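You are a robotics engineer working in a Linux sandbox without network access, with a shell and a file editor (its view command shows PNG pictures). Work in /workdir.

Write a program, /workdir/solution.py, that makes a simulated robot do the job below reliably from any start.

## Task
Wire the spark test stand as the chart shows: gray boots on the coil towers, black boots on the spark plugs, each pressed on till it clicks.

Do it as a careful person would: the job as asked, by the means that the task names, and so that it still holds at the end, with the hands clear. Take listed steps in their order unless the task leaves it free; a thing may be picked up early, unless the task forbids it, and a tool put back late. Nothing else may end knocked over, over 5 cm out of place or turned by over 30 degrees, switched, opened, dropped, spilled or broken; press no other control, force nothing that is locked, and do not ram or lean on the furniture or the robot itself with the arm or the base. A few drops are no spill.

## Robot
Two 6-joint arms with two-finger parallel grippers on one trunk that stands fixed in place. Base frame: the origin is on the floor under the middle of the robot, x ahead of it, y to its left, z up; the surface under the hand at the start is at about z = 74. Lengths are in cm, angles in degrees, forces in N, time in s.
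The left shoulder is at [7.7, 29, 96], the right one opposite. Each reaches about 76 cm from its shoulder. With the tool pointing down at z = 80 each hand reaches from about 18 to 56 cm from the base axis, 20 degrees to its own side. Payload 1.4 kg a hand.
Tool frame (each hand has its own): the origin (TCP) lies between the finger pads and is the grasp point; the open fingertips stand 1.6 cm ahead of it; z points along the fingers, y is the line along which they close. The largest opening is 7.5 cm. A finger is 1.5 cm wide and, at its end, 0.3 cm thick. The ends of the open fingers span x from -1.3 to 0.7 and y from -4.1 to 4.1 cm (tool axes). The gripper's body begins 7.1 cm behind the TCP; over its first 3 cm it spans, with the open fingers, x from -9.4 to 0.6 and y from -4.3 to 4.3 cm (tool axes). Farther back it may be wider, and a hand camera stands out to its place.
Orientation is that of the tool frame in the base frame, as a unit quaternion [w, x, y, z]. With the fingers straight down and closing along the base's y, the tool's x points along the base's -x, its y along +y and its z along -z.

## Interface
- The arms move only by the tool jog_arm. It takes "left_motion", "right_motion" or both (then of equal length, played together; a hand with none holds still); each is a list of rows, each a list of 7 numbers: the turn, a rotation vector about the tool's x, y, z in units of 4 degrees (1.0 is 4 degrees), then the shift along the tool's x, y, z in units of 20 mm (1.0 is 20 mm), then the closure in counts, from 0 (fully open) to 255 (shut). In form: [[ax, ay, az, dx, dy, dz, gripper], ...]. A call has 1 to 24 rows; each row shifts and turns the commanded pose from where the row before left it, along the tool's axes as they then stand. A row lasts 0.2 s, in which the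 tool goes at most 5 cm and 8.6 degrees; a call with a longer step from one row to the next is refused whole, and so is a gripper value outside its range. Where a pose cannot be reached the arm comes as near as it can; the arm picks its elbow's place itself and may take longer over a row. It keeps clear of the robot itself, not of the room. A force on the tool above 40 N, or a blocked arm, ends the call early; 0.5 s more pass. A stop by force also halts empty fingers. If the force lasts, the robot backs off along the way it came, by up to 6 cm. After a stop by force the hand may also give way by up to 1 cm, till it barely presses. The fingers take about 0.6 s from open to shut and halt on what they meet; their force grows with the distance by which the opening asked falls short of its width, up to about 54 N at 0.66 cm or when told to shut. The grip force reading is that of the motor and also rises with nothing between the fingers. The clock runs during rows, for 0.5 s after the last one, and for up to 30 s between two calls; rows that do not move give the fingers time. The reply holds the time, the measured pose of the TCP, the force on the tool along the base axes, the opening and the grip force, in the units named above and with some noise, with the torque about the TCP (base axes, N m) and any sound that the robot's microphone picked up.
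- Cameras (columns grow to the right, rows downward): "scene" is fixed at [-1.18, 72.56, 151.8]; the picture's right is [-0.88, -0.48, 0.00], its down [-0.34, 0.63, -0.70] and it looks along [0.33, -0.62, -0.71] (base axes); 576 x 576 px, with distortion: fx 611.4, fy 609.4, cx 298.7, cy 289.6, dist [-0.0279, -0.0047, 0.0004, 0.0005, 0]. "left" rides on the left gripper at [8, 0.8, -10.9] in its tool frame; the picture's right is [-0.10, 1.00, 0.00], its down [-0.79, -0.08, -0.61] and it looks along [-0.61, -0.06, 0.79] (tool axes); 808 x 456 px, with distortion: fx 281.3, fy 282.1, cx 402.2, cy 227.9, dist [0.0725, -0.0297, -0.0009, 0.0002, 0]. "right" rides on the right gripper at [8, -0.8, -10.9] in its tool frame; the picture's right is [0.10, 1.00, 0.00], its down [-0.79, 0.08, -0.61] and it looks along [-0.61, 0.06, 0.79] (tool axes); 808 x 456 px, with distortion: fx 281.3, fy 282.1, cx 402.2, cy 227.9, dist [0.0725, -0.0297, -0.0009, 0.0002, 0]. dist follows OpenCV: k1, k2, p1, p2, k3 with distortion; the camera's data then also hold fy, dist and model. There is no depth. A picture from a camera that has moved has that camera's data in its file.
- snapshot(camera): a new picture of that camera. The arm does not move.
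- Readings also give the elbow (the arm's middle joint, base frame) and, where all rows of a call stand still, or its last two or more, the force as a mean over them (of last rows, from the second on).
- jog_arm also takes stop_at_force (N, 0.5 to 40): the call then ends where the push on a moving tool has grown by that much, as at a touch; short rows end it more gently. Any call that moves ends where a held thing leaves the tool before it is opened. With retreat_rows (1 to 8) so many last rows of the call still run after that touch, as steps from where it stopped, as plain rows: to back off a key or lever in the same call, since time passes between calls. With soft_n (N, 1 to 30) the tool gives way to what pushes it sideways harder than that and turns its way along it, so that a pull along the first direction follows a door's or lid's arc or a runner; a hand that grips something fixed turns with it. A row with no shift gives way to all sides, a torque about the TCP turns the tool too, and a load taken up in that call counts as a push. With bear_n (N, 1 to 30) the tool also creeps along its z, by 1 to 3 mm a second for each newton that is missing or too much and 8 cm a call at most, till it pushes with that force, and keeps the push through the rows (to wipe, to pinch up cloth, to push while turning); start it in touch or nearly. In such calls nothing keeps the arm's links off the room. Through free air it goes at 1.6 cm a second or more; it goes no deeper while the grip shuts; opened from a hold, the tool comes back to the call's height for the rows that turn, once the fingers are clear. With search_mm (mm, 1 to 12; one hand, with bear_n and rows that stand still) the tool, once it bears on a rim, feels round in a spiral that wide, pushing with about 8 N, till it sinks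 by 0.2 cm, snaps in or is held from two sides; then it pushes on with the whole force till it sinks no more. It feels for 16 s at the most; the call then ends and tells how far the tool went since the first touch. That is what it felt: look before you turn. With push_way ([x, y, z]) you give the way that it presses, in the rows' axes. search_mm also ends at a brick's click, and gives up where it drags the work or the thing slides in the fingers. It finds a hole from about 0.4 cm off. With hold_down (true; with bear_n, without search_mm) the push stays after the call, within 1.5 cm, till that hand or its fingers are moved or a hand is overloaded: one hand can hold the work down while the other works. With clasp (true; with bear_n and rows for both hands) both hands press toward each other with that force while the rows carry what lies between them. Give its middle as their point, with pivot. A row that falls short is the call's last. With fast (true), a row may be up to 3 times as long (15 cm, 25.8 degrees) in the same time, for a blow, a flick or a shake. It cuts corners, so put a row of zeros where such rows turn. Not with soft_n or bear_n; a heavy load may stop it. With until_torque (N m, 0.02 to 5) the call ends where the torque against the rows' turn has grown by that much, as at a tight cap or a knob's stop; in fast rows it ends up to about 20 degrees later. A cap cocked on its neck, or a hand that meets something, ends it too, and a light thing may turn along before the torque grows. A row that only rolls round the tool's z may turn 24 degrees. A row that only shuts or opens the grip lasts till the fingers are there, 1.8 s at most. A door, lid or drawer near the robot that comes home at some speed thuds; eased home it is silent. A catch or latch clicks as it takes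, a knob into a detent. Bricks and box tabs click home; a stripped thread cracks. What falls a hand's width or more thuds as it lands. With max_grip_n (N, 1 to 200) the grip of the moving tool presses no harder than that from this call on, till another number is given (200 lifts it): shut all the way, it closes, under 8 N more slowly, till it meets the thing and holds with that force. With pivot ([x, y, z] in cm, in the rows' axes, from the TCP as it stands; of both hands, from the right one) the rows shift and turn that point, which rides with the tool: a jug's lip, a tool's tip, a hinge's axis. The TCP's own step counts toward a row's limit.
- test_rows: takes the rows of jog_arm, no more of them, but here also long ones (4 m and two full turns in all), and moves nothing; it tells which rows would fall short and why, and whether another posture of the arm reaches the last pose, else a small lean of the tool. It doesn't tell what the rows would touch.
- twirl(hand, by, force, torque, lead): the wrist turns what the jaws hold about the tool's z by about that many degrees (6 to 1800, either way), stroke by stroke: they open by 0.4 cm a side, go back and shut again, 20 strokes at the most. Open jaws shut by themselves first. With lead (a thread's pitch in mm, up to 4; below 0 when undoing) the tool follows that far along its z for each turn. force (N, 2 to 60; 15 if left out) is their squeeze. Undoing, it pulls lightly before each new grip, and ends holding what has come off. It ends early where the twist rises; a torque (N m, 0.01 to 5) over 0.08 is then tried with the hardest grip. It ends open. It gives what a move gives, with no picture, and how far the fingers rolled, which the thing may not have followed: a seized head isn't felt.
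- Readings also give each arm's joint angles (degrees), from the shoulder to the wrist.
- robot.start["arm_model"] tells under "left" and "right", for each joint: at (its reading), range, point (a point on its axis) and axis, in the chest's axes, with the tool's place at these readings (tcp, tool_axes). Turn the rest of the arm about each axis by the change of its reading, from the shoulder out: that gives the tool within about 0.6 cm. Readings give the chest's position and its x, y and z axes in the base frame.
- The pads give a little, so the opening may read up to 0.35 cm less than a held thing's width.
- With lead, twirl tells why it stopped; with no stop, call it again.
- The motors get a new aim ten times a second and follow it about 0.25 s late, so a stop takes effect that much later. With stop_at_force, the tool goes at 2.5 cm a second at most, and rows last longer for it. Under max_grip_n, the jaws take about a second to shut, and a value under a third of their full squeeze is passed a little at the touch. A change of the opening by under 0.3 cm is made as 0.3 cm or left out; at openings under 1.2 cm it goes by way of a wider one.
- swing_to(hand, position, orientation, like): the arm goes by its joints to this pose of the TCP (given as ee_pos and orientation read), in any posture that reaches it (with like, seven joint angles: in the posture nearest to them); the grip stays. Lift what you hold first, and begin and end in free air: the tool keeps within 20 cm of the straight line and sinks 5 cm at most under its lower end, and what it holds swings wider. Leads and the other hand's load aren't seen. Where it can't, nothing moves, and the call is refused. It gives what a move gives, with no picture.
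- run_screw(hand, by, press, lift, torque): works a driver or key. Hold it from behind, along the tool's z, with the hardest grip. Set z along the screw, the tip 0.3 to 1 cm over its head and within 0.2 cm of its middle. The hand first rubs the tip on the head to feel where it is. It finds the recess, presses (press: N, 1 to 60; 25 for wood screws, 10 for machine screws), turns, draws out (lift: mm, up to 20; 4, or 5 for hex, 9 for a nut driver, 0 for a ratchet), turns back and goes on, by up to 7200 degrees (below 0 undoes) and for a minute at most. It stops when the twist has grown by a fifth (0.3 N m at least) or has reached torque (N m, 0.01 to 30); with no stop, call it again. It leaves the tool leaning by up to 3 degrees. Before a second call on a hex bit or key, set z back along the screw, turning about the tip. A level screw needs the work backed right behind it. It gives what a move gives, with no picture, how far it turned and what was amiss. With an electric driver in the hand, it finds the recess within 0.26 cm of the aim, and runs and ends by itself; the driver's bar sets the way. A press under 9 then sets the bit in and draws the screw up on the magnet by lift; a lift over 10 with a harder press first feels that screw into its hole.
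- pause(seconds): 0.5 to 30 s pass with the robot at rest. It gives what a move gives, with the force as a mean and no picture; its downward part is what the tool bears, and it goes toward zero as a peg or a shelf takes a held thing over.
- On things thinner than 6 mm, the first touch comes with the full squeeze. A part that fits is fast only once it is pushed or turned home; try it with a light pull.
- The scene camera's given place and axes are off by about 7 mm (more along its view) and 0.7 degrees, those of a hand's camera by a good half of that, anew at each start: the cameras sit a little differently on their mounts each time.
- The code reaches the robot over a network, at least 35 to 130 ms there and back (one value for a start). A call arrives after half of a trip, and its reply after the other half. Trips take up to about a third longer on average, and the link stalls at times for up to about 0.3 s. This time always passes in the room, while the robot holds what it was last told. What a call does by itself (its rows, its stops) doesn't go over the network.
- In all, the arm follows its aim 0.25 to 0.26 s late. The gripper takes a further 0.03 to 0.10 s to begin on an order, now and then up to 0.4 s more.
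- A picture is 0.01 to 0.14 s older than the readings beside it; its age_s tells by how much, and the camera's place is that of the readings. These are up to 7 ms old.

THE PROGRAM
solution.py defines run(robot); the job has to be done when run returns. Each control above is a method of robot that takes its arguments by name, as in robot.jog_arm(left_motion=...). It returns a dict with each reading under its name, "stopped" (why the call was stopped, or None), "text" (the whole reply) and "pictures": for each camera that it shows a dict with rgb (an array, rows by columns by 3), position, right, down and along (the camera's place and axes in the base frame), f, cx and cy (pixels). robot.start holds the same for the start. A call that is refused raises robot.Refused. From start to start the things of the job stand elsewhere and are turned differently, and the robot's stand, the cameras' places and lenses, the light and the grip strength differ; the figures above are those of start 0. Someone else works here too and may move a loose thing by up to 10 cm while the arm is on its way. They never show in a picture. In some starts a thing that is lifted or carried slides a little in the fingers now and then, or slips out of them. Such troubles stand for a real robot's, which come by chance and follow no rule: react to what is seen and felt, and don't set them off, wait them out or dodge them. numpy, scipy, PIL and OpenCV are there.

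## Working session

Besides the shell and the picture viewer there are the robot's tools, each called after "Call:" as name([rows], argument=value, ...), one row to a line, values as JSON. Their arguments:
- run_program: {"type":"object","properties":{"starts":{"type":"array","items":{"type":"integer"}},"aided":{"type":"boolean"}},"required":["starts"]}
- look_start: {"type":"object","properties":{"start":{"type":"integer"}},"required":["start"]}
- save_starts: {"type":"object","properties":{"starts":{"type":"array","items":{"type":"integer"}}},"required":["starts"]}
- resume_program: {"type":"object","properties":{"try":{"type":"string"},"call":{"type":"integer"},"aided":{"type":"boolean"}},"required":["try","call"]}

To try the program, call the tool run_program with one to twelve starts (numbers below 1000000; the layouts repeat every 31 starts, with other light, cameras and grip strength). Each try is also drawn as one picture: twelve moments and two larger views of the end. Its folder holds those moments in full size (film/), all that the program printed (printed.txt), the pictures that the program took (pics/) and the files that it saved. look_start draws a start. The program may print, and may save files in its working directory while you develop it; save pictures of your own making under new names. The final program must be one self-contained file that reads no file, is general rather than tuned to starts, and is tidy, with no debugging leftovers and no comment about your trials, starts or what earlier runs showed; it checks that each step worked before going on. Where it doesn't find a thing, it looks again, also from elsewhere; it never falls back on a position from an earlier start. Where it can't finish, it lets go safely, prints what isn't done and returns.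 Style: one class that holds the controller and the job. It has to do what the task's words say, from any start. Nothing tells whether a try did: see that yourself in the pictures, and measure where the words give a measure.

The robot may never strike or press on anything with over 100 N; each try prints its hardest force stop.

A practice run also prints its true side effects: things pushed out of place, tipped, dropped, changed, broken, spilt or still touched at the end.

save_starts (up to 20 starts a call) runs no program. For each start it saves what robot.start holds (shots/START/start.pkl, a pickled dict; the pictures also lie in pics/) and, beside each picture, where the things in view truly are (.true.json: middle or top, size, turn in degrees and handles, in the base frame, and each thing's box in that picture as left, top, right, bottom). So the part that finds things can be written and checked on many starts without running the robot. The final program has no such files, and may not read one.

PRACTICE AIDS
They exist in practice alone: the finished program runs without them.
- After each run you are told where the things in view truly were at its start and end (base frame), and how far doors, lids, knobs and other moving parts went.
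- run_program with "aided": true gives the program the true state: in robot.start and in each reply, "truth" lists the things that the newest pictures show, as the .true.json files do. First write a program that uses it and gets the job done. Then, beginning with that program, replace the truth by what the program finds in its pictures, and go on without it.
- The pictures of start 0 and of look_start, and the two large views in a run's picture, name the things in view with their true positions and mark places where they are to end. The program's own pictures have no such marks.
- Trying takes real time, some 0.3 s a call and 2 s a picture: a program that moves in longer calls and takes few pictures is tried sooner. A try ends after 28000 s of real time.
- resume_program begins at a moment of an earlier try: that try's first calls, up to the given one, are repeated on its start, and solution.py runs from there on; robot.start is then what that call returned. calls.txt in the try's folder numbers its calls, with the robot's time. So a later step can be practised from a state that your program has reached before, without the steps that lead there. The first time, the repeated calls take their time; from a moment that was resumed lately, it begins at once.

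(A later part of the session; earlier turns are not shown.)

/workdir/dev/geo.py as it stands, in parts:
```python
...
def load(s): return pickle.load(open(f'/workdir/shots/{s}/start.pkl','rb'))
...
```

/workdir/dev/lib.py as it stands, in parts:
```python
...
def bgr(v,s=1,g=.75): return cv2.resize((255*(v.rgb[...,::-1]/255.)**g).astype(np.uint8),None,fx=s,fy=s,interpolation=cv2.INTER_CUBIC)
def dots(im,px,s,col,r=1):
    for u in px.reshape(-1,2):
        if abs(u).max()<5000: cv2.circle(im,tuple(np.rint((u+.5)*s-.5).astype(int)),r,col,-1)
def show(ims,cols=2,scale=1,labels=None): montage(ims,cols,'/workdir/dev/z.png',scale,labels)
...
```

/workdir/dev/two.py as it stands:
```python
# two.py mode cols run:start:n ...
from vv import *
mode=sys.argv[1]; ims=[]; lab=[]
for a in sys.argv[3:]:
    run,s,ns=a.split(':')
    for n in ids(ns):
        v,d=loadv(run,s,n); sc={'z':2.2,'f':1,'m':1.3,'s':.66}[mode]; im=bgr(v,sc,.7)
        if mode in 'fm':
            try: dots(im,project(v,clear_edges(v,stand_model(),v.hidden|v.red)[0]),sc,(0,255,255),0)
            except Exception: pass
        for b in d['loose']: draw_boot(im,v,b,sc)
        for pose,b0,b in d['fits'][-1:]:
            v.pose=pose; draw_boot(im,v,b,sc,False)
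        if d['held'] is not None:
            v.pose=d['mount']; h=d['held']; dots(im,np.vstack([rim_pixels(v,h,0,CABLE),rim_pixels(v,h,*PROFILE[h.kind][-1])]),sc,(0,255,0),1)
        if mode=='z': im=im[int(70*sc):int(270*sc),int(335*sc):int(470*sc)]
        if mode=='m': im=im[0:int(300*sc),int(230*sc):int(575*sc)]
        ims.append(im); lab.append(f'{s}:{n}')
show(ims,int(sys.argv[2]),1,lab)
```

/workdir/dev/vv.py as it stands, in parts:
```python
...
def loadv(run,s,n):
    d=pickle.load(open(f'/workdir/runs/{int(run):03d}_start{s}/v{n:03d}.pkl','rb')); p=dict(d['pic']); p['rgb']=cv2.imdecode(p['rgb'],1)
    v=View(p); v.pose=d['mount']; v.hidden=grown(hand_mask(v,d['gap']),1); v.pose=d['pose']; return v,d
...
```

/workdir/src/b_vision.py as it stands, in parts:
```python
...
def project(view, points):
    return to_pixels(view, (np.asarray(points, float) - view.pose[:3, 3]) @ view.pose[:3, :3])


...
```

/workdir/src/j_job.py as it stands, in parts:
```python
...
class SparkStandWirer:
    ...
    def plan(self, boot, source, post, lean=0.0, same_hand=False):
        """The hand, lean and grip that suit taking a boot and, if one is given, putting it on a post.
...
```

View /workdir/dev/z.png

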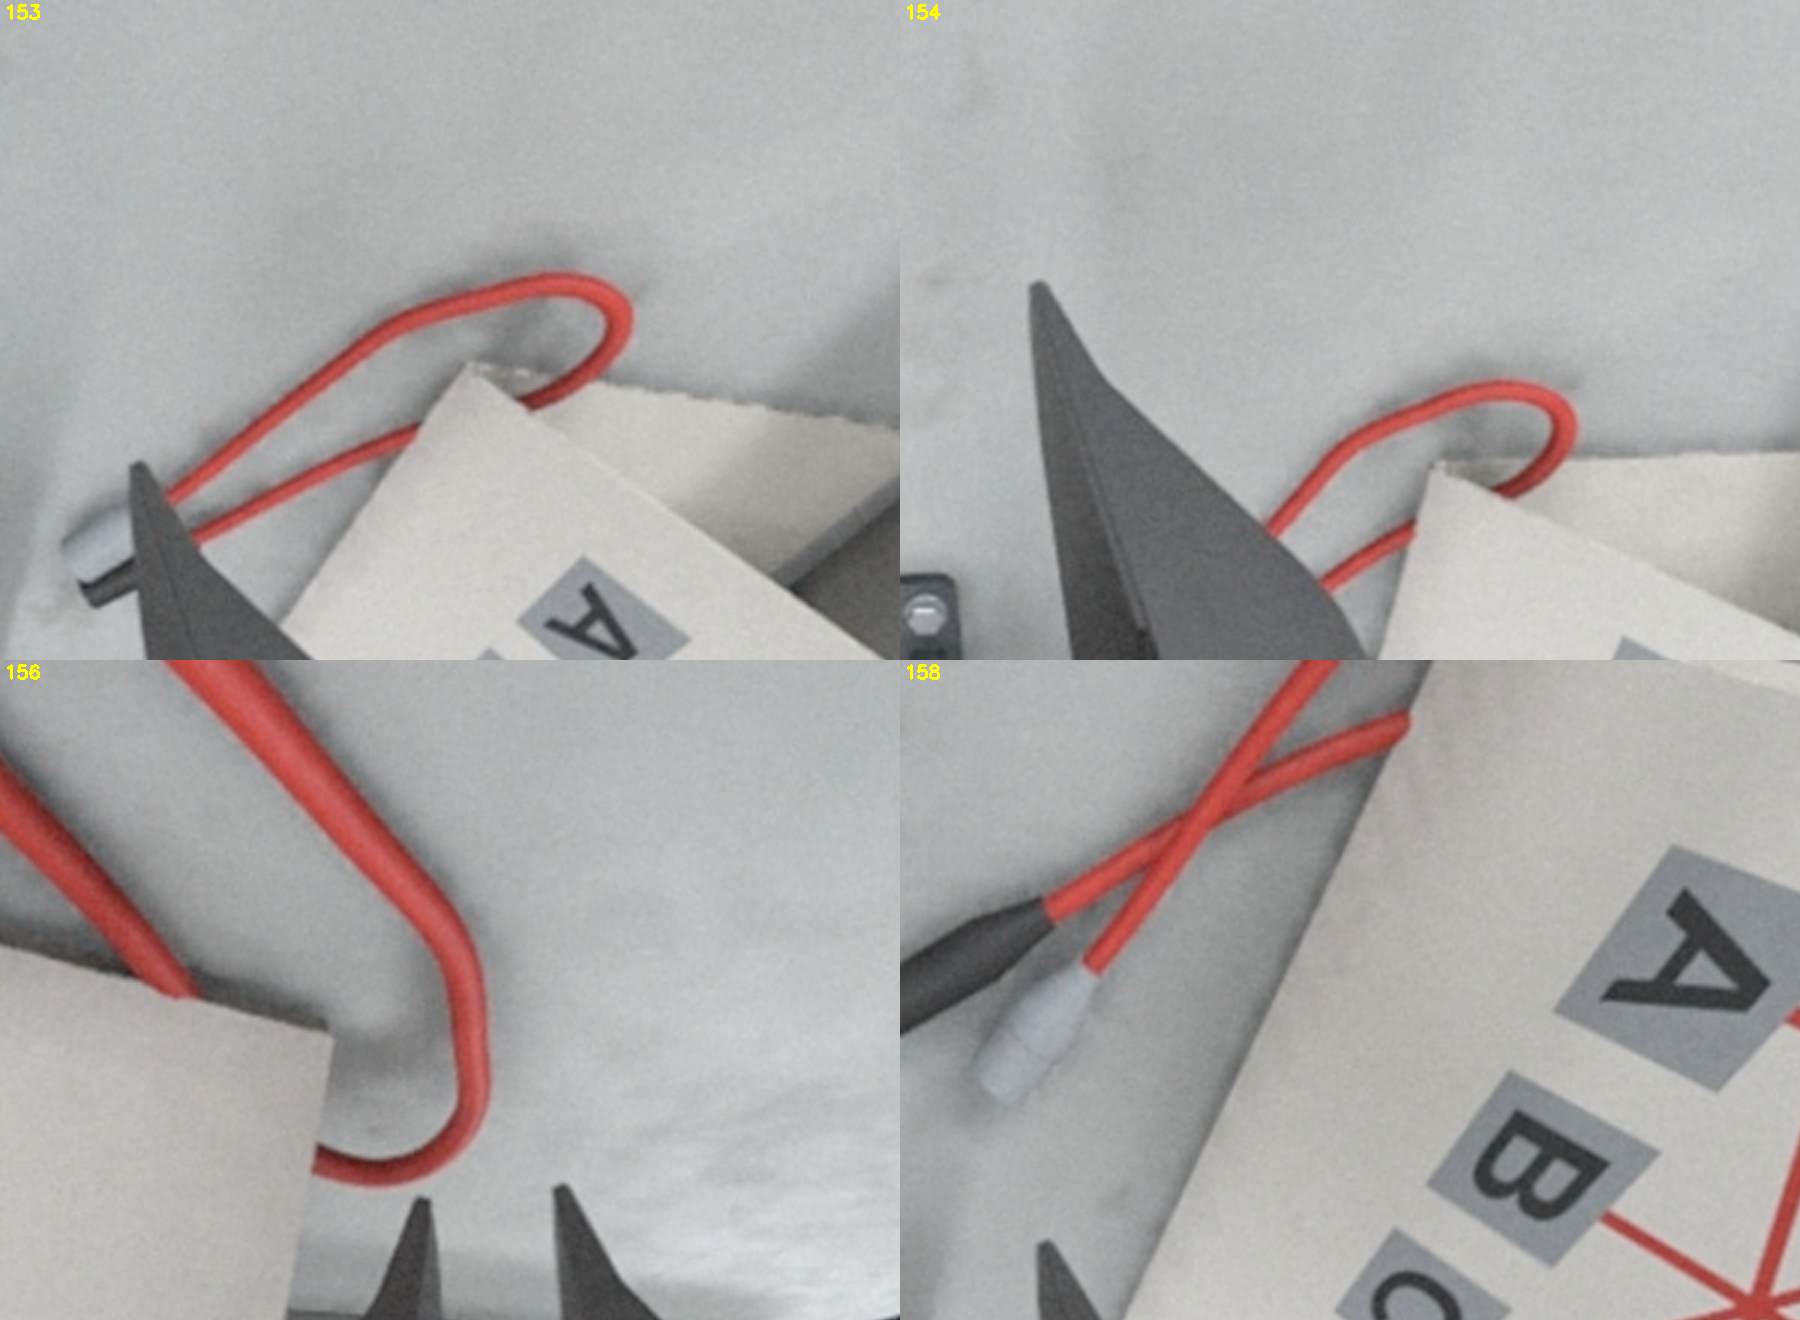

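```bash
cd /workdir; grep -n "== op\|#\|!!" runs/029_start177/log.txt | grep -v "heard: snap" | cut -c1-210; grep -n "^766\|^ *766" runs/029_start105/calls.txt | cut -c1-1500
```

```text
9:== op 0 D->D c10 t19 real 30
24:    # LEAD look 8 g[-8.4  13.7   0.87] yaw-107 up3 m1.04 wing 1 ends 2 others 3
69:== op 1 D->3 c59 t105 real 218
75:    # BLACK look 16 b[-4.17 12.08  0.9 ] yaw33 up-1 m1.04
112:== op 2 E->E c94 t151 real 313
127:    # LEAD look 26 g[  1.3  -26.77   0.98] yaw109 up0 m0.97 wing -1 ends 2 others 3
129:    # PINCHPLAN cost 0.64 [ 10.25 -37.5    1.66] y-74 l0 p-0
142:    # LAY (-1, -0.0)
160:    # LEAD look 33 g[ -8.17 -17.63   1.52] yaw120 up3 m1.01 wing -1 ends 2 others 2
205:== op 3 E->4 c166 t291 real 687
211:    # BLACK look 41 b[-3.04 -9.96  0.9 ] yaw-27 up0 m-0.15
221:    # DRAW b[-3.04 -9.96  0.9 ] yaw-27 up0 m-0.15 (-4, -3, 0) right 0.01 [-7.32 -7.81  1.76] y-27 l0 p-7
222:    # PINCH look 42
225:    # NOTE c173 look 42 the cable isn't where it was seen
228:== op 4 E->4 c176 t315 real 775
234:    # BLACK look 44 b[ -6.32 -10.87   0.83] yaw-45 up-1 m0.70
242:      !! call 188 stopped in row 2 (right hand): the force on the tool changed by as much as was asked; the commanded pose now lies on the row's line, as far along as the tool got ["stopped in row 2 (right 
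245:    # NOTE c189 look 47 the fingers didn't get down beside the boot
249:      !! swing 194
266:      !! call 208 None ['heard: pop']
270:    # LAY (-1,)
276:== op 5 E->E c216 t376 real 960
289:    # LEAD look 53 g[ -2.33 -25.95   1.05] yaw89 up1 m1.03 wing -1 ends 2 others 2
333:== op 6 E->4 c259 t434 real 1086
339:    # BLACK look 61 b[ -3.07 -10.81   0.85] yaw-22 up-1 m1.02
349:    # DRAW b[ -3.07 -10.81   0.85] yaw-22 up-1 m1.02 (-4, 0, 0) right 0.01 [-7.5  -9.02  1.76] y-22 l-0 p-7
350:    # PINCH look 62
363:    # BLACK look 64 b[ -5.73 -14.37   0.9 ] yaw-45 up-2 m1.04
407:== op 7 F->F c319 t513 real 1237
419:    # LEAD look 74 g[ 20.29 -21.01   0.59] yaw94 up2 m1.02 wing -1 ends 2 others 1
463:== op 8 F->5 c364 t578 real 1376
469:    # BLACK look 82 b[ -3.08 -14.67   0.88] yaw-20 up-0 m1.01
479:    # DRAW b[ -3.08 -14.67   0.88] yaw-20 up-0 m1.01 (-1, -4, 0) right 0.01 [ -7.58 -13.05   1.76] y-20 l0 p-7
480:    # PINCH look 83
493:    # BLACK look 85 b[ -4.65 -19.35   0.9 ] yaw-42 up-1 m1.04
531:    # NOTE c418 look 91 the boot has come off 5
534:== op 9 F->5 c421 t660 real 1531
540:    # BLACK look 93 b[-5.56 -6.47  0.91] yaw-34 up-0 m0.99
550:    # DRAW b[-5.56 -6.47  0.91] yaw-34 up-0 m0.99 (-1, -4, 0) right 0.34 [-9.51 -3.77  1.88] y-34 l-8 p-4
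551:    # PINCH look 94
555:      !! call 432 stopped in row 2 (right hand): the force on the tool passed its limit at 48 N (the readings are from after the stop); the commanded pose is now the measured one ['stopped in row 2 (right h
557:    # NOTE c434 look 94 the fingers missed the cable
561:      !! swing 440
581:      !! call 456 None ['heard: pop']
585:    # LAY (-1,)
591:== op 10 F->F c464 t726 real 1676
603:    # LEAD look 100 g[ -2.88 -25.98   0.96] yaw88 up1 m1.03 wing -1 ends 2 others 1
648:== op 11 F->5 c510 t794 real 1826
664:    # NOTE c522 look 112 the black boot wasn't found
667:== op 12 F->5 c524 t839 real 1902
683:    # NOTE c536 look 118 the black boot wasn't found
705:      !! call 555 None ['heard: pop']
709:    # LAY (-1,)
715:== op 13 F->F c563 t918 real 2044
727:    # LEAD look 124 g[ -3.08 -26.22   0.81] yaw92 up-2 m1.04 wing -1 ends 2 others 1
773:== op 14 F->5 c611 t984 real 2201
784:    # BLACK look 134 b[-2.76 -3.12  3.4 ] yaw53 up0 m0.59
795:    # NOTE c619 look 134 the hand can't get at the boot
766:766 1100.5 s jog_arm
```

```bash
cd /workdir; sed -n '205,248p;493,558p' runs/029_start177/log.txt | cut -c1-190 | grep -v "^    plan b.*m0.00"; cd dev; python two.py m 4 029:177:40,41,42,47,88,89,90,91,93,94,108,134
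```

```text
== op 3 E->4 c166 t291 real 687
    travel c167 t293 r [-3.39 -8.26 12.22] y-0 l0 p-0 err [ 0.07  0.18 -0.15] q [ 31.  11. 120.  46.  87.  30.]
    look 40 c168 r share 0.75 at [-3.23 -8.16 12.07] y-1 l-0 p1 corr [ 0.09 -0.08  0.  ] [-0.28 -0.18 -0.15] gap 3.16 cpu 2.2
    travel c169 t298 r [ -4.34 -11.1   12.22] y60 l0 p-0 err [ 0.17  0.38 -0.22] q [ 36.   6. 126.  44.  86. -25.]
    look 41 c170 r share 0.77 at [ -4.17 -10.69  12.09] y59 l0 p2 corr [-0.    0.03  0.09] [ 0.25 -0.09  0.01] gap 3.16 cpu 1.9
    loose g[ 19.84 -20.99   1.06] yaw94 up2 m1.04; g[-13.71 -13.21   1.06] yaw-143 up1 m0.67; b[-19.11  -8.07   0.9 ] yaw156 up0 m0.65; g[-4.74 -7.33  0.96] yaw21 up-0 m0.09; b[ -2.98 -12.54
    # BLACK look 41 b[-3.04 -9.96  0.9 ] yaw-27 up0 m-0.15
    plan b[-3.04 -9.96  0.9 ] yaw-27 up0 m-0.15 -> left cost 2.48 grip [1.98 0.   0.93] y-0 l0 p13 cpu 0.5
    # DRAW b[-3.04 -9.96  0.9 ] yaw-27 up0 m-0.15 (-4, -3, 0) right 0.01 [-7.32 -7.81  1.76] y-27 l0 p-7
    # PINCH look 42
    travel c172 t311 r [-7.32 -7.81  5.76] y-27 l0 p-7 err [ 0.13 -0.12 -0.03] q [ 29.  15. 135.  32.  82.  54.]
    look 42 c173 r share 0.91 at [-7.07 -8.07  5.65] y-27 l-0 p-6 corr [ 0.12 -0.14 -0.08] [-0.14 -0.23  0.1 ] gap 2.05 cpu 2.3
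    # NOTE c173 look 42 the cable isn't where it was seen
    reach c175 [-6.87 -8.13  8.17] y-27 l-0 p-6 [ 0.08  0.   -0.09] F [0.9, 1.1, -1.6]
    reach c176 [-6.79 -8.13 11.09] y-27 l-0 p-6 [-0.03 -0.07 -0.16] F [-0.3, 0.8, -0.9]
== op 4 E->4 c176 t315 real 775
    travel c177 t317 r [-3.39 -8.26 12.22] y-0 l0 p-0 err [ 0.02  0.08 -0.06] q [ 31.  11. 120.  46.  87.  30.]
    look 43 c178 r share 0.75 at [-3.34 -8.2  12.17] y-1 l-0 p0 corr [ 0.04 -0.03  0.01] [-0.27  0.03 -0.25] gap 3.16 cpu 1.6
    travel c179 t321 r [ -4.34 -11.1   12.22] y60 l0 p-0 err [ 0.2   0.17 -0.22] q [ 36.   7. 126.  45.  87. -25.]
    look 44 c180 r share 0.81 at [ -4.12 -10.89  12.05] y60 l-0 p1 corr [0.01 0.04 0.06] [0.17 0.   0.1 ] gap 3.16 cpu 2.0
    loose g[ 19.99 -21.     0.94] yaw91 up-1 m1.04; b[ -2.8  -16.04  -1.41] yaw-28 up1 m1.01; b[-18.92  -6.91   0.83] yaw147 up-1 m0.77; b[ -6.32 -10.87   0.83] yaw-45 up-1 m0.70; g[-1.05 -6
    # BLACK look 44 b[ -6.32 -10.87   0.83] yaw-45 up-1 m0.70
    plan b[ -6.32 -10.87   0.83] yaw-45 up-1 m0.70 -> right cost 0.17 grip [3.08 0.   1.  ] y-0 l0 p1 cpu 0.3
    plan b[ -6.32 -10.87   0.83] yaw-45 up-1 m0.70 -> right cost 0.17 grip [3.08 0.   1.  ] y-0 l0 p1 cpu 0.3
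    travel c182 t330 r [ -5.91 -11.28   6.82] y-45 l0 p0 err [-0.01  0.01 -0.07] q [ 23.   6. 141.  30.  87.  66.]
    look 45 c183 r share 0.84 at [ -5.89 -11.45   6.68] y-45 l0 p1 corr [ 0.03 -0.18 -0.07] [-0.01 -0.16 -0.08] gap 2.85 cpu 1.9
    plan b[ -5.46 -11.48   0.81] yaw-58 up-1 m0.93 -> right cost 0.46 grip [2.35 0.   0.96] y-0 l0 p9 cpu 0.1
    reach c186 [ -5.14 -11.06   3.97] y-58 l0 p8 [-0.26  0.14 -0.  ] [-0.19  0.04 -0.01] [-0.11 -0.07 -0.05] F [1.0, 0.7, 1.3]
    look 46 c187 r share 0.82 at [ -5.26 -11.09   3.83] y-57 l-0 p8 corr [-0.01  0.03 -0.1 ] [-0.02  0.06  0.15] gap 2.85 cpu 1.5
      !! call 188 stopped in row 2 (right hand): the force on the tool changed by as much as was asked; the commanded pose now lies on the row's line, as far along as the tool got ["stopped 
    reach c188 [ -5.5  -10.78   1.84] y-57 l0 p8 [ 0.23 -0.18  1.63] F [-1.4, -1.5, 6.1]
    look 47 c189 r share 0.82 at [ -5.18 -11.     3.53] y-57 l-0 p8 corr [ 0.1  -0.04  0.06] [-0.05 -0.18 -0.02] gap 2.85 cpu 1.5
    # NOTE c189 look 47 the fingers didn't get down beside the boot
    reach c191 [ -5.4  -10.75   6.02] y-57 l-1 p8 [-0.32 -0.23 -0.16] F [0.4, -0.3, -0.6]
    reach c192 [ -5.72 -10.98   8.86] y-57 l-1 p8 [-0.03 -0.02 -0.08] F [2.8, 2.6, -1.4]
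    plan g[-0.44 -2.    3.76] yaw0 up0 m0.00 -> right cost 0.19 grip [1.98 0.   0.93] y-0 l0 p13 cpu 0.1
    # BLACK look 85 b[ -4.65 -19.35   0.9 ] yaw-42 up-1 m1.04
    plan b[ -4.65 -19.35   0.9 ] yaw-42 up-1 m1.04 -> right cost 0.14 grip [2.95 0.   0.96] y-0 l0 p9 cpu 0.3
    plan b[ -4.65 -19.35   0.9 ] yaw-42 up-1 m1.04 -> right cost 0.14 grip [2.95 0.   0.96] y-0 l0 p9 cpu 0.4
    travel c386 t624 r [ -4.28 -19.68   6.85] y-42 l0 p8 err [0.1  0.1  0.17] q [  6.   1. 145.  27.  93.  46.]
    look 86 c387 r share 0.81 at [ -4.21 -19.6    7.01] y-41 l0 p7 corr [-0.03 -0.02 -0.  ] [ 0.29 -0.08 -0.  ] gap 2.94 cpu 2.2
    plan b[ -4.67 -19.29   0.86] yaw-42 up-2 m1.04 -> right cost 0.12 grip [2.95 0.   0.96] y-0 l0 p9 cpu 0.2
    reach c389 [ -4.33 -19.6    4.01] y-42 l0 p7 [0.14 0.13 0.13] [ 0.05 -0.03  0.02] F [-0.3, 1.8, 1.6]
    look 87 c390 r share 0.79 at [ -4.21 -19.57   3.93] y-42 l-0 p7 corr [ 0.08  0.05 -0.1 ] [-0.01 -0.12  0.02] gap 2.94 cpu 1.6
    reach c391 [ -4.36 -19.51   1.82] y-42 l0 p7 [-0.1  -0.03 -0.1 ] F [-0.3, -0.6, 1.3]
    look 88 c392 r share 0.97 at [ -4.41 -19.6    1.74] y-42 l-1 p7 corr [ 0.05 -0.07  0.02] [-0.09  0.07 -0.09] gap 2.94 cpu 1.5
    boot b[ -4.67 -19.26   0.9 ] yaw-42 up-2 m1.04 
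    squeeze gap 1.61 57.4
    follow c394 [ -4.29 -19.64   5.69] y-42 l-1 p7 F [1.5, 0.6, -4.0] gap 1.61
    follow c395 [ 2.33 -2.1  14.16] y0 l-1 p9 F [-3.7, -4.3, -0.9] gap 1.61
    travel c395 t636 r [ 2.41 -2.   14.2 ] y0 l0 p9 err [-0.08 -0.1  -0.05] q [ 37.  19. 103.  49.  93.  35.]
    look 89 c396 r share 0.79 at [ 2.29 -2.19 14.11] y0 l-1 p9 corr [-0.03 -0.09 -0.04] [-0.4   0.16 -0.08] gap 1.61 cpu 1.6
    held moved 0.05 grip [ 2.95 -0.02  0.85] y0 l-0 p9 mouth [ 4.52 -2.18 13.27] 
    reach c397 [ 2.38 -2.02 11.2 ] y0 l-0 p9 [-0.12 -0.12 -0.07] F [-5.9, -4.0, 0.1]
    reach c400 [ 3.08 -2.02 11.2 ] y0 l-0 p9 [-0.2  -0.12 -0.02] [-0.1  -0.08 -0.03] [-0.   -0.   -0.03] F [1.0, 1.4, -0.2]
    look 90 c401 r share 0.75 at [ 2.98 -1.94 11.15] y1 l-0 p9 corr [-0.09  0.09 -0.02] [-0.06  0.02  0.2 ] gap 1.61 cpu 1.7
    held moved 0.06 grip [2.92 0.03 0.85] y-0 l0 p7 mouth [ 5.25 -1.92 10.35] 
    slide 5 1.9
      c402 mouth [-0.    0.02  0.08] ax [0.14 1.  ] F [-2.7, -1.7, -1.8] lag [0.24 0.12 0.01] gap 1.61
      c403 mouth [0.36 0.02 0.06] ax [-0.3 -0.2] F [-3.8, -2.1, -0.5] lag [ 0.24  0.1  -0.05] gap 1.61
      c404 mouth [ 0.72 -0.01 -0.01] ax [-0.3  -0.35] F [-4.6, -1.2, -0.2] lag [ 0.28  0.12 -0.01] gap 1.61
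      c405 mouth [ 0.81 -0.06 -0.02] ax [-0.08 -0.7 ] F [-5.2, -1.7, -0.4] lag [ 0.59  0.17 -0.01] gap 1.61
      c406 mouth [ 0.92 -0.02 -0.03] ax [ 0.26 -0.7 ] F [-6.8, -3.7, 1.4] lag [1.   0.17 0.02] gap 1.61
      c407 mouth [ 0.98 -0.04 -0.02] ax [ 0.36 -0.24] F [-5.0, -1.0, 0.9] lag [1.49 0.21 0.06] gap 1.61
      c408 mouth [ 1.08 -0.06 -0.01] ax [ 0.48 -0.38] F [-6.8, -2.0, -0.6] lag [1.88 0.26 0.08] gap 1.61
      c409 mouth [ 1.13 -0.05 -0.  ] ax [ 0.36 -0.03] F [-7.7, -2.4, 1.4] lag [2.35 0.29 0.13] gap 1.61
      c410 mouth [ 1.67 -0.05  0.02] ax [0.35 1.01] F [-7.1, -1.3, -1.6] lag [2.32 0.32 0.2 ] gap 1.61
      c411 mouth [ 1.79 -0.09  0.01] ax [ 0.02 -0.41] F [-9.9, -0.7, -2.2] lag [2.58 0.36 0.14] gap 1.61
      c412 mouth [ 1.85 -0.08  0.  ] ax [ 0.13 -0.41] F [-11.8, -3.2, -2.0] lag [3.07 0.39 0.2 ] gap 1.61
      c413 mouth [ 1.92 -0.1   0.03] ax [ 0.47 -0.31] F [-9.2, 1.1, -0.4] lag [3.57 0.46 0.26] gap 1.61
      c414 mouth [ 1.67 -0.05 -0.01] ax [ 0.71 -1.12] F [-2.3, -1.5, -3.0] lag [ 0.24 -0.05  0.01] gap 1.61
    reach c417 [ 5.46 -2.03 16.27] y0 l-0 p7 [ 0.41  0.49 -0.18] [0.04 0.15 0.04] F [3.0, 1.2, 0.4]
    look 91 c418 r share 0.71 at [ 5.65 -1.97 16.28] y-0 l0 p7 corr [ 0.15 -0.1  -0.03] [ 0.09  0.19 -0.17] gap 2.91 cpu 1.5
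    seen 5 b[ 4.97 -2.01 10.79] yaw1 up7 m0.94 mouth [1.64 0.04 0.75]
    # NOTE c418 look 91 the boot has come off 5
    reach c420 [ 5.29 -2.07 18.72] y-0 l0 p7 [ 0.    0.13 -0.05] F [-0.7, 0.6, -1.8]
    reach c421 [ 5.3  -1.94 21.68] y-1 l0 p8 [-0.03  0.05 -0.07] F [-0.2, -1.7, -1.1]
== op 9 F->5 c421 t660 real 1531
    travel c422 t663 r [ -3.39 -12.26  12.22] y-0 l0 p-0 err [-0.03 -0.08  0.08] q [ 24.   6. 125.  46.  87.  22.]
    look 92 c423 r share 0.82 at [ -3.41 -12.34  12.33] y0 l-0 p0 corr [0.02 0.   0.03] [-0.15  0.02  0.01] gap 3.22 cpu 1.3
    travel c424 t669 r [ -4.34 -15.1   12.22] y60 l0 p-0 err [ 0.09  0.09 -0.05] q [ 29.   2. 130.  45.  87. -32.]
    look 93 c425 r share 0.86 at [ -4.31 -15.02  12.3 ] y60 l-1 p0 corr [-0.06 -0.    0.13] [-0.13 -0.02 -0.05] gap 3.22 cpu 1.4
    loose b[-5.56 -6.47  0.91] yaw-34 up-0 m0.99; g[-18.34   1.86   1.06] yaw144 up1 m0.77; g[-18.87   5.77   1.05] yaw-175 up0 m0.76; g[6.39 7.84 1.  ] yaw131 up1 m-0.18; g[6.08 7.51 1.03] 
    # BLACK look 93 b[-5.56 -6.47  0.91] yaw-34 up-0 m0.99
    plan b[-5.56 -6.47  0.91] yaw-34 up-0 m0.99 -> left cost 8.53 grip [2.05 0.   0.96] y-0 l0 p9 cpu 0.4
    # DRAW b[-5.56 -6.47  0.91] yaw-34 up-0 m0.99 (-1, -4, 0) right 0.34 [-9.51 -3.77  1.88] y-34 l-8 p-4
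    # PINCH look 94
    travel c427 t679 r [-9.51 -3.77  5.88] y-34 l-8 p-4 err [ 0.83  0.51 -0.06] q [ 41.  19. 128.  37.  85.  74.]
    look 94 c428 r share 0.95 at [-8.51 -3.21  5.79] y-34 l-6 p-3 corr [ 0.17  0.06 -0.03] [ 0.11 -0.45  0.07] gap 2.11 cpu 1.7
    reach c431 [-9.51 -3.77  2.68] y-34 l-8 p-4 [1.26 0.87 0.22] [ 0.95  0.62 -0.01] [ 0.8   0.56 -0.03] F [6.7, 2.4, 20.8]
      !! call 432 stopped in row 2 (right hand): the force on the tool passed its limit at 48 N (the readings are from after the stop); the commanded pose is now the measured one ['stopped i
    squeeze gap 0.0 44.1
    # NOTE c434 look 94 the fingers missed the cable
    reach c437 [-8.51 -2.91  5.06] y-35 l-6 p-4 [-1.04 -0.56 -0.49] [-0.43 -0.26 -0.01] F [-1.5, -0.7, -2.3]
```

View /workdir/dev/z.png

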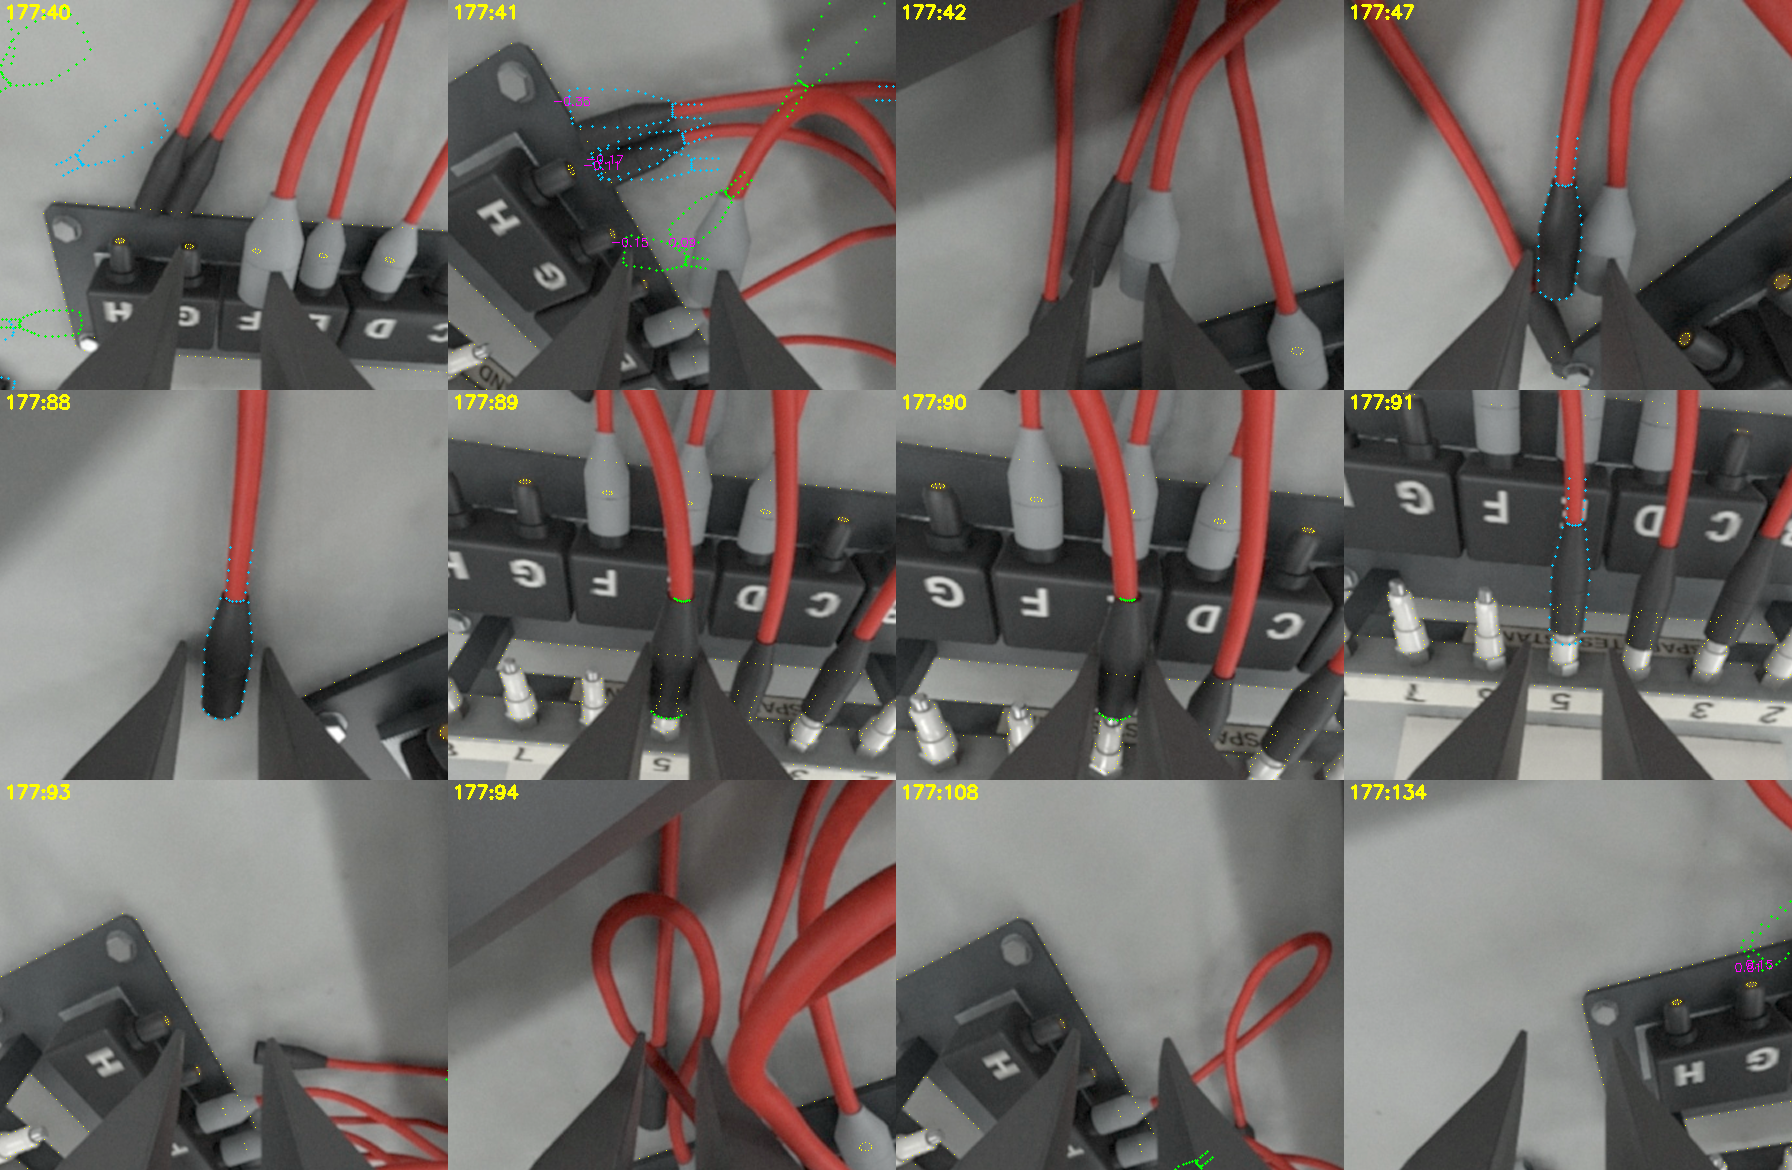

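```bash
cd /workdir; sed -n '112,200p' runs/029_start177/log.txt | cut -c1-250 | grep "loose\|#\|plan\|follow\|squeeze"; cat > /tmp/p.py <<'E'
import sys,pickle; sys.path.insert(0,'/workdir/dev')
from vv import *
def leadpic(run,s,n,ks,sc=1.5,crop=(150,660,0,330)):
    L=pickle.load(open(f'/workdir/runs/{run:03d}_start{s}/leads{n:03d}.pkl','rb')); ims=[]
    for k in ks:
        v,d=loadv(run,s,L['shots'][k]); im=bgr(v,sc,.7)
        for l,c in zip([L['best']]+L['lying'],[(0,255,0),(255,255,0),(255,0,255),(0,255,255),(255,0,0)]):
            dots(im,project(v,l.points),sc,c,1)
        ims.append(im[int(crop[2]*sc):int(crop[3]*sc),int(crop[0]*sc):int(crop[1]*sc)])
    return ims
if __name__=='__main__':
    ims=[]
    for a in sys.argv[1:]:
        run,s,n,ks=a.split(':'); ims+=leadpic(int(run),int(s),int(n),[int(k) for k in ks])
    show(ims,2,1,['']*len(ims))
E
cp /tmp/p.py dev/lp.py; cd dev; python lp.py 29:177:26:03 29:177:33:03
```

```text
    loose b[ -5.09 -14.66   0.89] yaw123 up-1 m1.04; b[  3.91 -25.29   0.74] yaw117 up-1 m1.04; b[ 24.61 -20.33   0.41] yaw92 up-2 m1.04; g[ -8.4  -17.36   1.21] yaw122 up2 m1.03; g[ 20.29 -21.01   0.79] yaw93 up4 m1.01; g[ 16.19 -29.98   0.96] yaw11
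    plan g[ -8.4  -17.36   1.21] yaw122 up2 m1.03 -> right cost 0.27 grip [ 1.98 -0.22  0.9 ] y-0 l14 p13 cpu 0.4
    plan g[ 20.29 -21.01   0.79] yaw93 up4 m1.01 -> right cost 0.16 grip [1.98 0.   0.93] y-0 l0 p13 cpu 0.3
    plan g[  1.3  -26.77   0.98] yaw109 up0 m0.97 -> right cost 1.80 grip [ 1.75 -0.12  0.95] y-0 l7 p9 cpu 0.4
    plan g[ 16.19 -29.98   0.96] yaw118 up2 m0.97 -> right cost 11.84 grip [ 1.75 -0.23  0.93] y-0 l14 p9 cpu 0.3
    # LEAD look 26 g[  1.3  -26.77   0.98] yaw109 up0 m0.97 wing -1 ends 2 others 3
    plan g[  1.3  -26.77   0.98] yaw109 up0 m0.97 -> right cost 1.80 grip [ 1.75 -0.12  0.95] y-0 l7 p9 cpu 0.3
    # PINCHPLAN cost 0.64 [ 10.25 -37.5    1.66] y-74 l0 p-0
    plan g[  1.3  -26.77   0.98] yaw109 up0 m0.97 -> right cost 0.82 grip [2.48 0.   1.  ] y-0 l0 p1 cpu 0.2
    plan g[  1.3  -26.77   0.98] yaw109 up0 m0.97 -> right cost 0.82 grip [2.48 0.   1.  ] y-0 l0 p1 cpu 0.2
    plan g[  1.12 -26.79   1.03] yaw109 up0 m0.98 -> right cost 0.82 grip [2.48 0.   1.  ] y-0 l0 p1 cpu 0.4
    squeeze gap 0.93 56.8
    follow c114 [  1.57 -26.3    6.22] y112 l-1 p1 F [-0.2, -0.4, -1.2] gap 0.87
    # LAY (-1, -0.0)
    follow c115 [  1.11 -38.12  23.22] y70 l-0 p1 F [-2.7, 0.4, -2.3] gap 0.74
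    follow c116 [ -0.84 -37.55   2.78] y70 l0 p1 F [-1.6, 1.3, 1.2] gap 0.74
    loose b[ -4.56 -14.49   0.79] yaw119 up-1 m1.04; b[ 24.75 -20.34   0.39] yaw92 up-2 m1.04; g[ -8.17 -17.63   1.52] yaw120 up3 m1.01; g[ 20.36 -21.06   0.79] yaw92 up2 m0.97; g[ 16.27 -30.06   0.98] yaw118 up2 m0.97; b[ 18.26 -29.18   0.6 ] yaw84 
    plan g[ -8.17 -17.63   1.52] yaw120 up3 m1.01 -> right cost 0.02 grip [ 1.98 -0.11  0.92] y-0 l7 p13 cpu 0.1
    plan g[ 20.36 -21.06   0.79] yaw92 up2 m0.97 -> right cost 0.13 grip [1.98 0.   0.93] y-0 l0 p13 cpu 0.1
    plan g[ 16.27 -30.06   0.98] yaw118 up2 m0.97 -> right cost 12.92 grip [ 1.75 -0.23  0.93] y-0 l14 p9 cpu 0.1
    # LEAD look 33 g[ -8.17 -17.63   1.52] yaw120 up3 m1.01 wing -1 ends 2 others 2
    plan g[ -8.17 -17.63   1.52] yaw120 up3 m1.01 -> right cost 0.02 grip [ 1.98 -0.11  0.92] y-0 l7 p13 cpu 0.1
    plan g[ -8.17 -17.63   1.52] yaw120 up3 m1.01 -> right cost 0.02 grip [ 1.98 -0.11  0.92] y-0 l7 p13 cpu 0.1
    plan g[ -8.45 -17.38   1.36] yaw120 up-2 m0.90 -> right cost 0.33 grip [ 1.68 -0.22  0.9 ] y-0 l14 p13 cpu 0.1
    squeeze gap 2.01 57.3
    follow c137 [ -7.38 -17.2    5.93] y120 l14 p10 F [-0.7, -0.8, -1.8] gap 2.01
    follow c138 [ -6.26 -26.41  24.9 ] y75 l0 p12 F [0.4, 0.1, -0.3] gap 2.01
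    follow c140 [ -5.44 -10.09   4.8 ] y0 l-0 p12 F [-4.0, -3.1, -0.3] gap 2.01
    follow c141 [-3.89 -1.95  4.51] y0 l-0 p12 F [0.0, 0.1, 1.3] gap 2.6
```

View /workdir/dev/z.png

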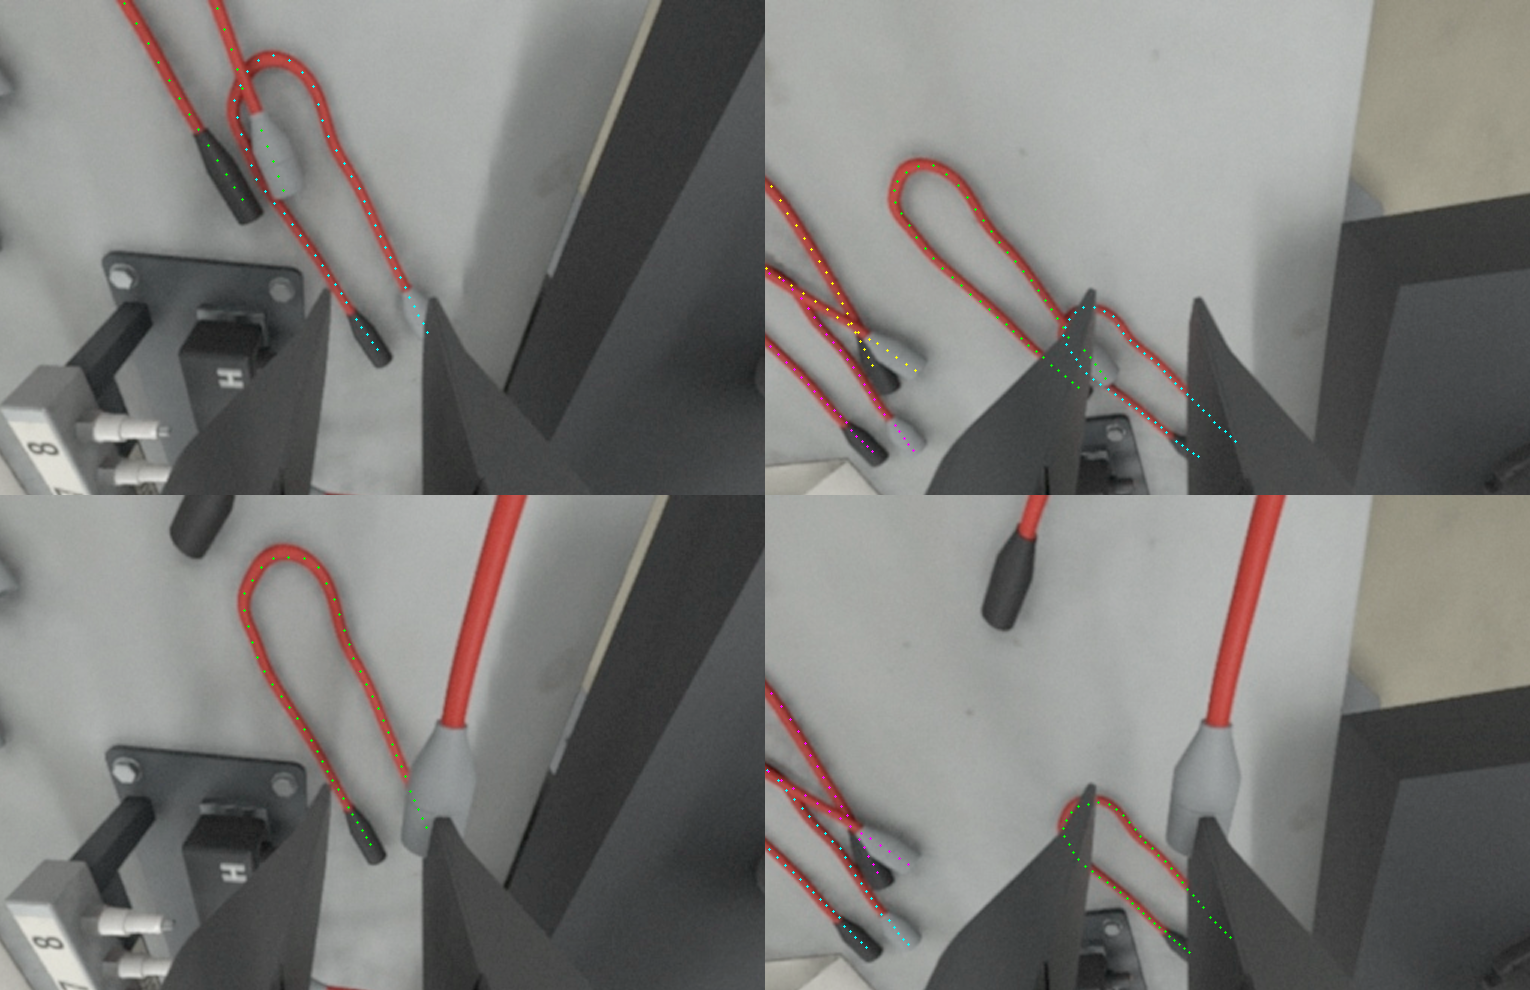

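```bash
cd /workdir; grep -ln "max_grip" -r dev old | head; cat > /tmp/g.py <<'E'
import re,glob,numpy as np
rows=[]
for f in sorted(glob.glob('/workdir/runs/02[5-9]_start*/log.txt')):
    L=open(f).read().split('\n'); plan=None
    for i,l in enumerate(L):
        m=re.match(r'\s+plan (g|b)\[.*grip \[(.*?)\] y(\S+) l(\S+) p(\S+)',l)
        if m: plan=m
        if l.startswith('    squeeze') and L[i-1].startswith('    boot g') and plan[1]=='g':
            g,F=map(float,l.split()[2:4]); nx=[float(x.split('gap')[-1]) for x in L[i+1:i+6] if x.startswith('    follow')]
            rows.append((g,F,f.split('/')[-2],plan[2].split(),plan[3],plan[4],plan[5],nx))
rows.sort()
print(len(rows))
for r in rows[:14]+rows[len(rows)//2:len(rows)//2+3]+rows[-16:]: print(*r)
E
python /tmp/g.py
```

```text
dev/e6.py
169
0.93 56.8 029_start177 ['2.48', '0.', '1.'] -0 0 1 [0.87, 0.74, 0.74]
1.2 50.9 029_start44 ['2.22', '0.', '0.9'] -0 0 17 [1.2, 1.2, 1.2]
1.2 51.1 029_start44 ['2.14', '0.', '0.85'] -0 0 22 [1.2, 1.2, 1.2, 1.8]
1.2 55.5 029_start46 ['1.84', '0.', '0.85'] -0 0 22 [1.2, 1.21, 1.2, 1.85]
1.2 59.5 026_start43 ['1.84', '0.', '0.85'] -0 0 22 [1.2, 1.2, 1.2]
1.2 59.7 026_start43 ['2.14', '0.', '0.85'] -0 0 22 [1.2, 1.23, 1.23, 1.77]
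1.2 60.0 026_start43 ['2.41', '0.', '0.98'] -0 0 5 [1.2, 1.2, 1.2]
1.2 60.2 026_start43 ['1.98', '0.', '0.93'] -0 0 13 [1.2, 1.2, 1.2, 1.83]
1.21 53.4 029_start83 ['2.14', '0.', '0.85'] -0 0 22 [1.21, 1.21, 1.21, 1.79]
1.21 56.8 026_start84 ['1.98', '0.', '0.93'] -0 0 13 [1.21, 1.21, 1.21, 1.76]
1.21 57.8 026_start84 ['1.98', '0.', '0.93'] -0 0 13 [1.21, 1.21, 1.21, 1.79]
1.21 59.4 029_start105 ['2.8', '-0.', '0.61'] 180 0 17 [1.21, 1.21, 1.21]
1.21 59.6 029_start105 ['1.92', '0.11', '0.89'] -0 -7 17 [1.21, 1.21, 1.21, 1.83]
1.21 59.6 029_start105 ['3.01', '-0.', '0.66'] 180 0 9 [1.25, 1.25, 1.21]
1.23 60.0 026_start43 ['2.41', '-0.12', '0.97'] 0 7 5 [1.23, 1.23, 1.23]
1.23 60.2 026_start43 ['2.14', '0.', '0.85'] -0 0 22 [1.23, 1.23, 1.23, 1.83]
1.23 60.3 026_start43 ['2.14', '0.', '0.85'] -0 0 22 [1.23, 1.23, 1.23, 1.83]
1.26 57.4 028_start146 ['1.98', '0.', '0.93'] -0 0 13 [1.26, 1.26, 1.26, 1.85]
1.27 53.0 028_start35 ['1.98', '0.', '0.93'] -0 0 13 [1.27, 1.27, 1.27, 1.84]
1.27 57.2 029_start177 ['1.75', '0.', '0.96'] -0 0 9 [1.27, 1.27, 1.27, 1.98]
1.91 57.0 026_start84 ['1.98', '0.', '0.93'] -0 0 13 []
1.92 56.8 029_start177 ['1.75', '0.', '0.96'] -0 0 9 []
1.93 54.6 026_start87 ['1.98', '0.', '0.93'] -0 0 13 []
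1.93 55.1 026_start87 ['1.98', '0.', '0.93'] -0 0 13 []
1.93 55.2 025_start56 ['1.75', '0.', '0.96'] -0 0 9 []
1.93 55.7 026_start87 ['1.75', '0.', '0.96'] -0 0 9 []
1.94 52.2 028_start59 ['1.98', '0.', '0.93'] -0 0 13 []
1.98 56.8 029_start177 ['1.75', '0.', '0.96'] -0 0 9 []
1.99 56.2 027_start115 ['1.98', '0.', '0.93'] -0 0 13 []
1.99 56.6 026_start84 ['1.98', '0.', '0.93'] -0 0 13 []
1.99 56.8 026_start84 ['1.98', '0.', '0.93'] -0 0 13 []
2.01 56.8 029_start177 ['1.98', '0.', '0.93'] -0 0 13 []
2.01 57.3 029_start177 ['1.68', '-0.22', '0.9'] -0 14 13 [2.01, 2.01, 2.01, 2.6]
```

```bash
cd /workdir; sed -n '131,146p' runs/029_start177/log.txt | cut -c1-200; cat dev/e6.py | head -40; cd dev; python two.py z 5 029:177:27,28,29,30,37
```

```text
    plan g[  1.3  -26.77   0.98] yaw109 up0 m0.97 -> right cost 0.82 grip [2.48 0.   1.  ] y-0 l0 p1 cpu 0.2
    travel c105 t191 r [  1.19 -26.46   6.98] y109 l0 p1 err [0.01 0.15 0.09] q [   2.    7.  138.   32.   86. -109.]
    look 27 c106 r share 0.76 at [  1.17 -26.25   7.02] y109 l-0 p1 corr [-0.03  0.06 -0.05] [-0.04 -0.34 -0.32] gap 3.22 cpu 2.5
    plan g[  1.12 -26.79   1.03] yaw109 up0 m0.98 -> right cost 0.82 grip [2.48 0.   1.  ] y-0 l0 p1 cpu 0.4
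    reach c107 [  1.24 -26.37   4.23] y109 l0 p1 [-0.03  0.1   0.05] F [-0.8, -0.7, 2.0]
    look 28 c108 r share 0.77 at [  1.21 -26.35   4.48] y109 l-0 p1 corr [ 0.   -0.08  0.2 ] [-0.08  0.01  0.2 ] gap 3.22 cpu 1.7
    reach c111 [  1.07 -26.45   2.01] y111 l0 p1 [-0.09  0.07  0.19] [-0.11 -0.04  0.12] [-0.09 -0.06  0.08] F [-4.9, 0.6, 17.4]
    look 29 c112 r share 0.88 at [  0.96 -26.39   2.18] y111 l0 p0 corr [-0.01  0.13  0.09] [-0.14 -0.01  0.01] gap 3.19 cpu 2.1
    boot g[  0.93 -26.89   1.05] yaw111 up-0 m0.96 
    squeeze gap 0.93 56.8
    follow c114 [  1.57 -26.3    6.22] y112 l-1 p1 F [-0.2, -0.4, -1.2] gap 0.87
    # LAY (-1, -0.0)
    follow c115 [  1.11 -38.12  23.22] y70 l-0 p1 F [-2.7, 0.4, -2.3] gap 0.74
    travel c115 t204 r [  1.03 -38.26  23.16] y70 l0 p1 err [0.08 0.14 0.05] q [-23.   3. 103.  72.  86. -94.]
    follow c116 [ -0.84 -37.55   2.78] y70 l0 p1 F [-1.6, 1.3, 1.2] gap 0.74
    reach c118 [ -0.82 -37.64   5.28] y70 l-0 p1 [ 0.06 -0.01 -0.03] F [1.2, -0.8, -3.2]
def run(robot):
    d=Dev(robot); d.grip['left']=150
    R=tool(23,30); B=np.array([38.9,16.9,74.9])
    d.move('left',B+[-2,-1,9],R,still=2); d.snap('left')
    d.move('left',B+[-1,-0.5,4],R,still=2); d.snap('left')
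    d.move('left',B+[0,0,1.0],R,step=1,still=2); d.snap('left')
    d.shut('left',255,max_grip_n=20); d.snap('left')
    d.move('left',B+[-4,0,6],R,still=2); d.snap('left')
    d.shut('left',255,n=3,max_grip_n=200); d.snap('left')
    R=tool(0,30)
    d.move('left',[36,10,87],R,still=2); d.snap('left')
    d.move('left',[38,0.2,86],R,still=2); d.snap('left'); d.snap('right'); d.snap('scene')
    d.move('left',[43,0.2,85.3],R,still=2); d.snap('left'); d.snap('right')
```

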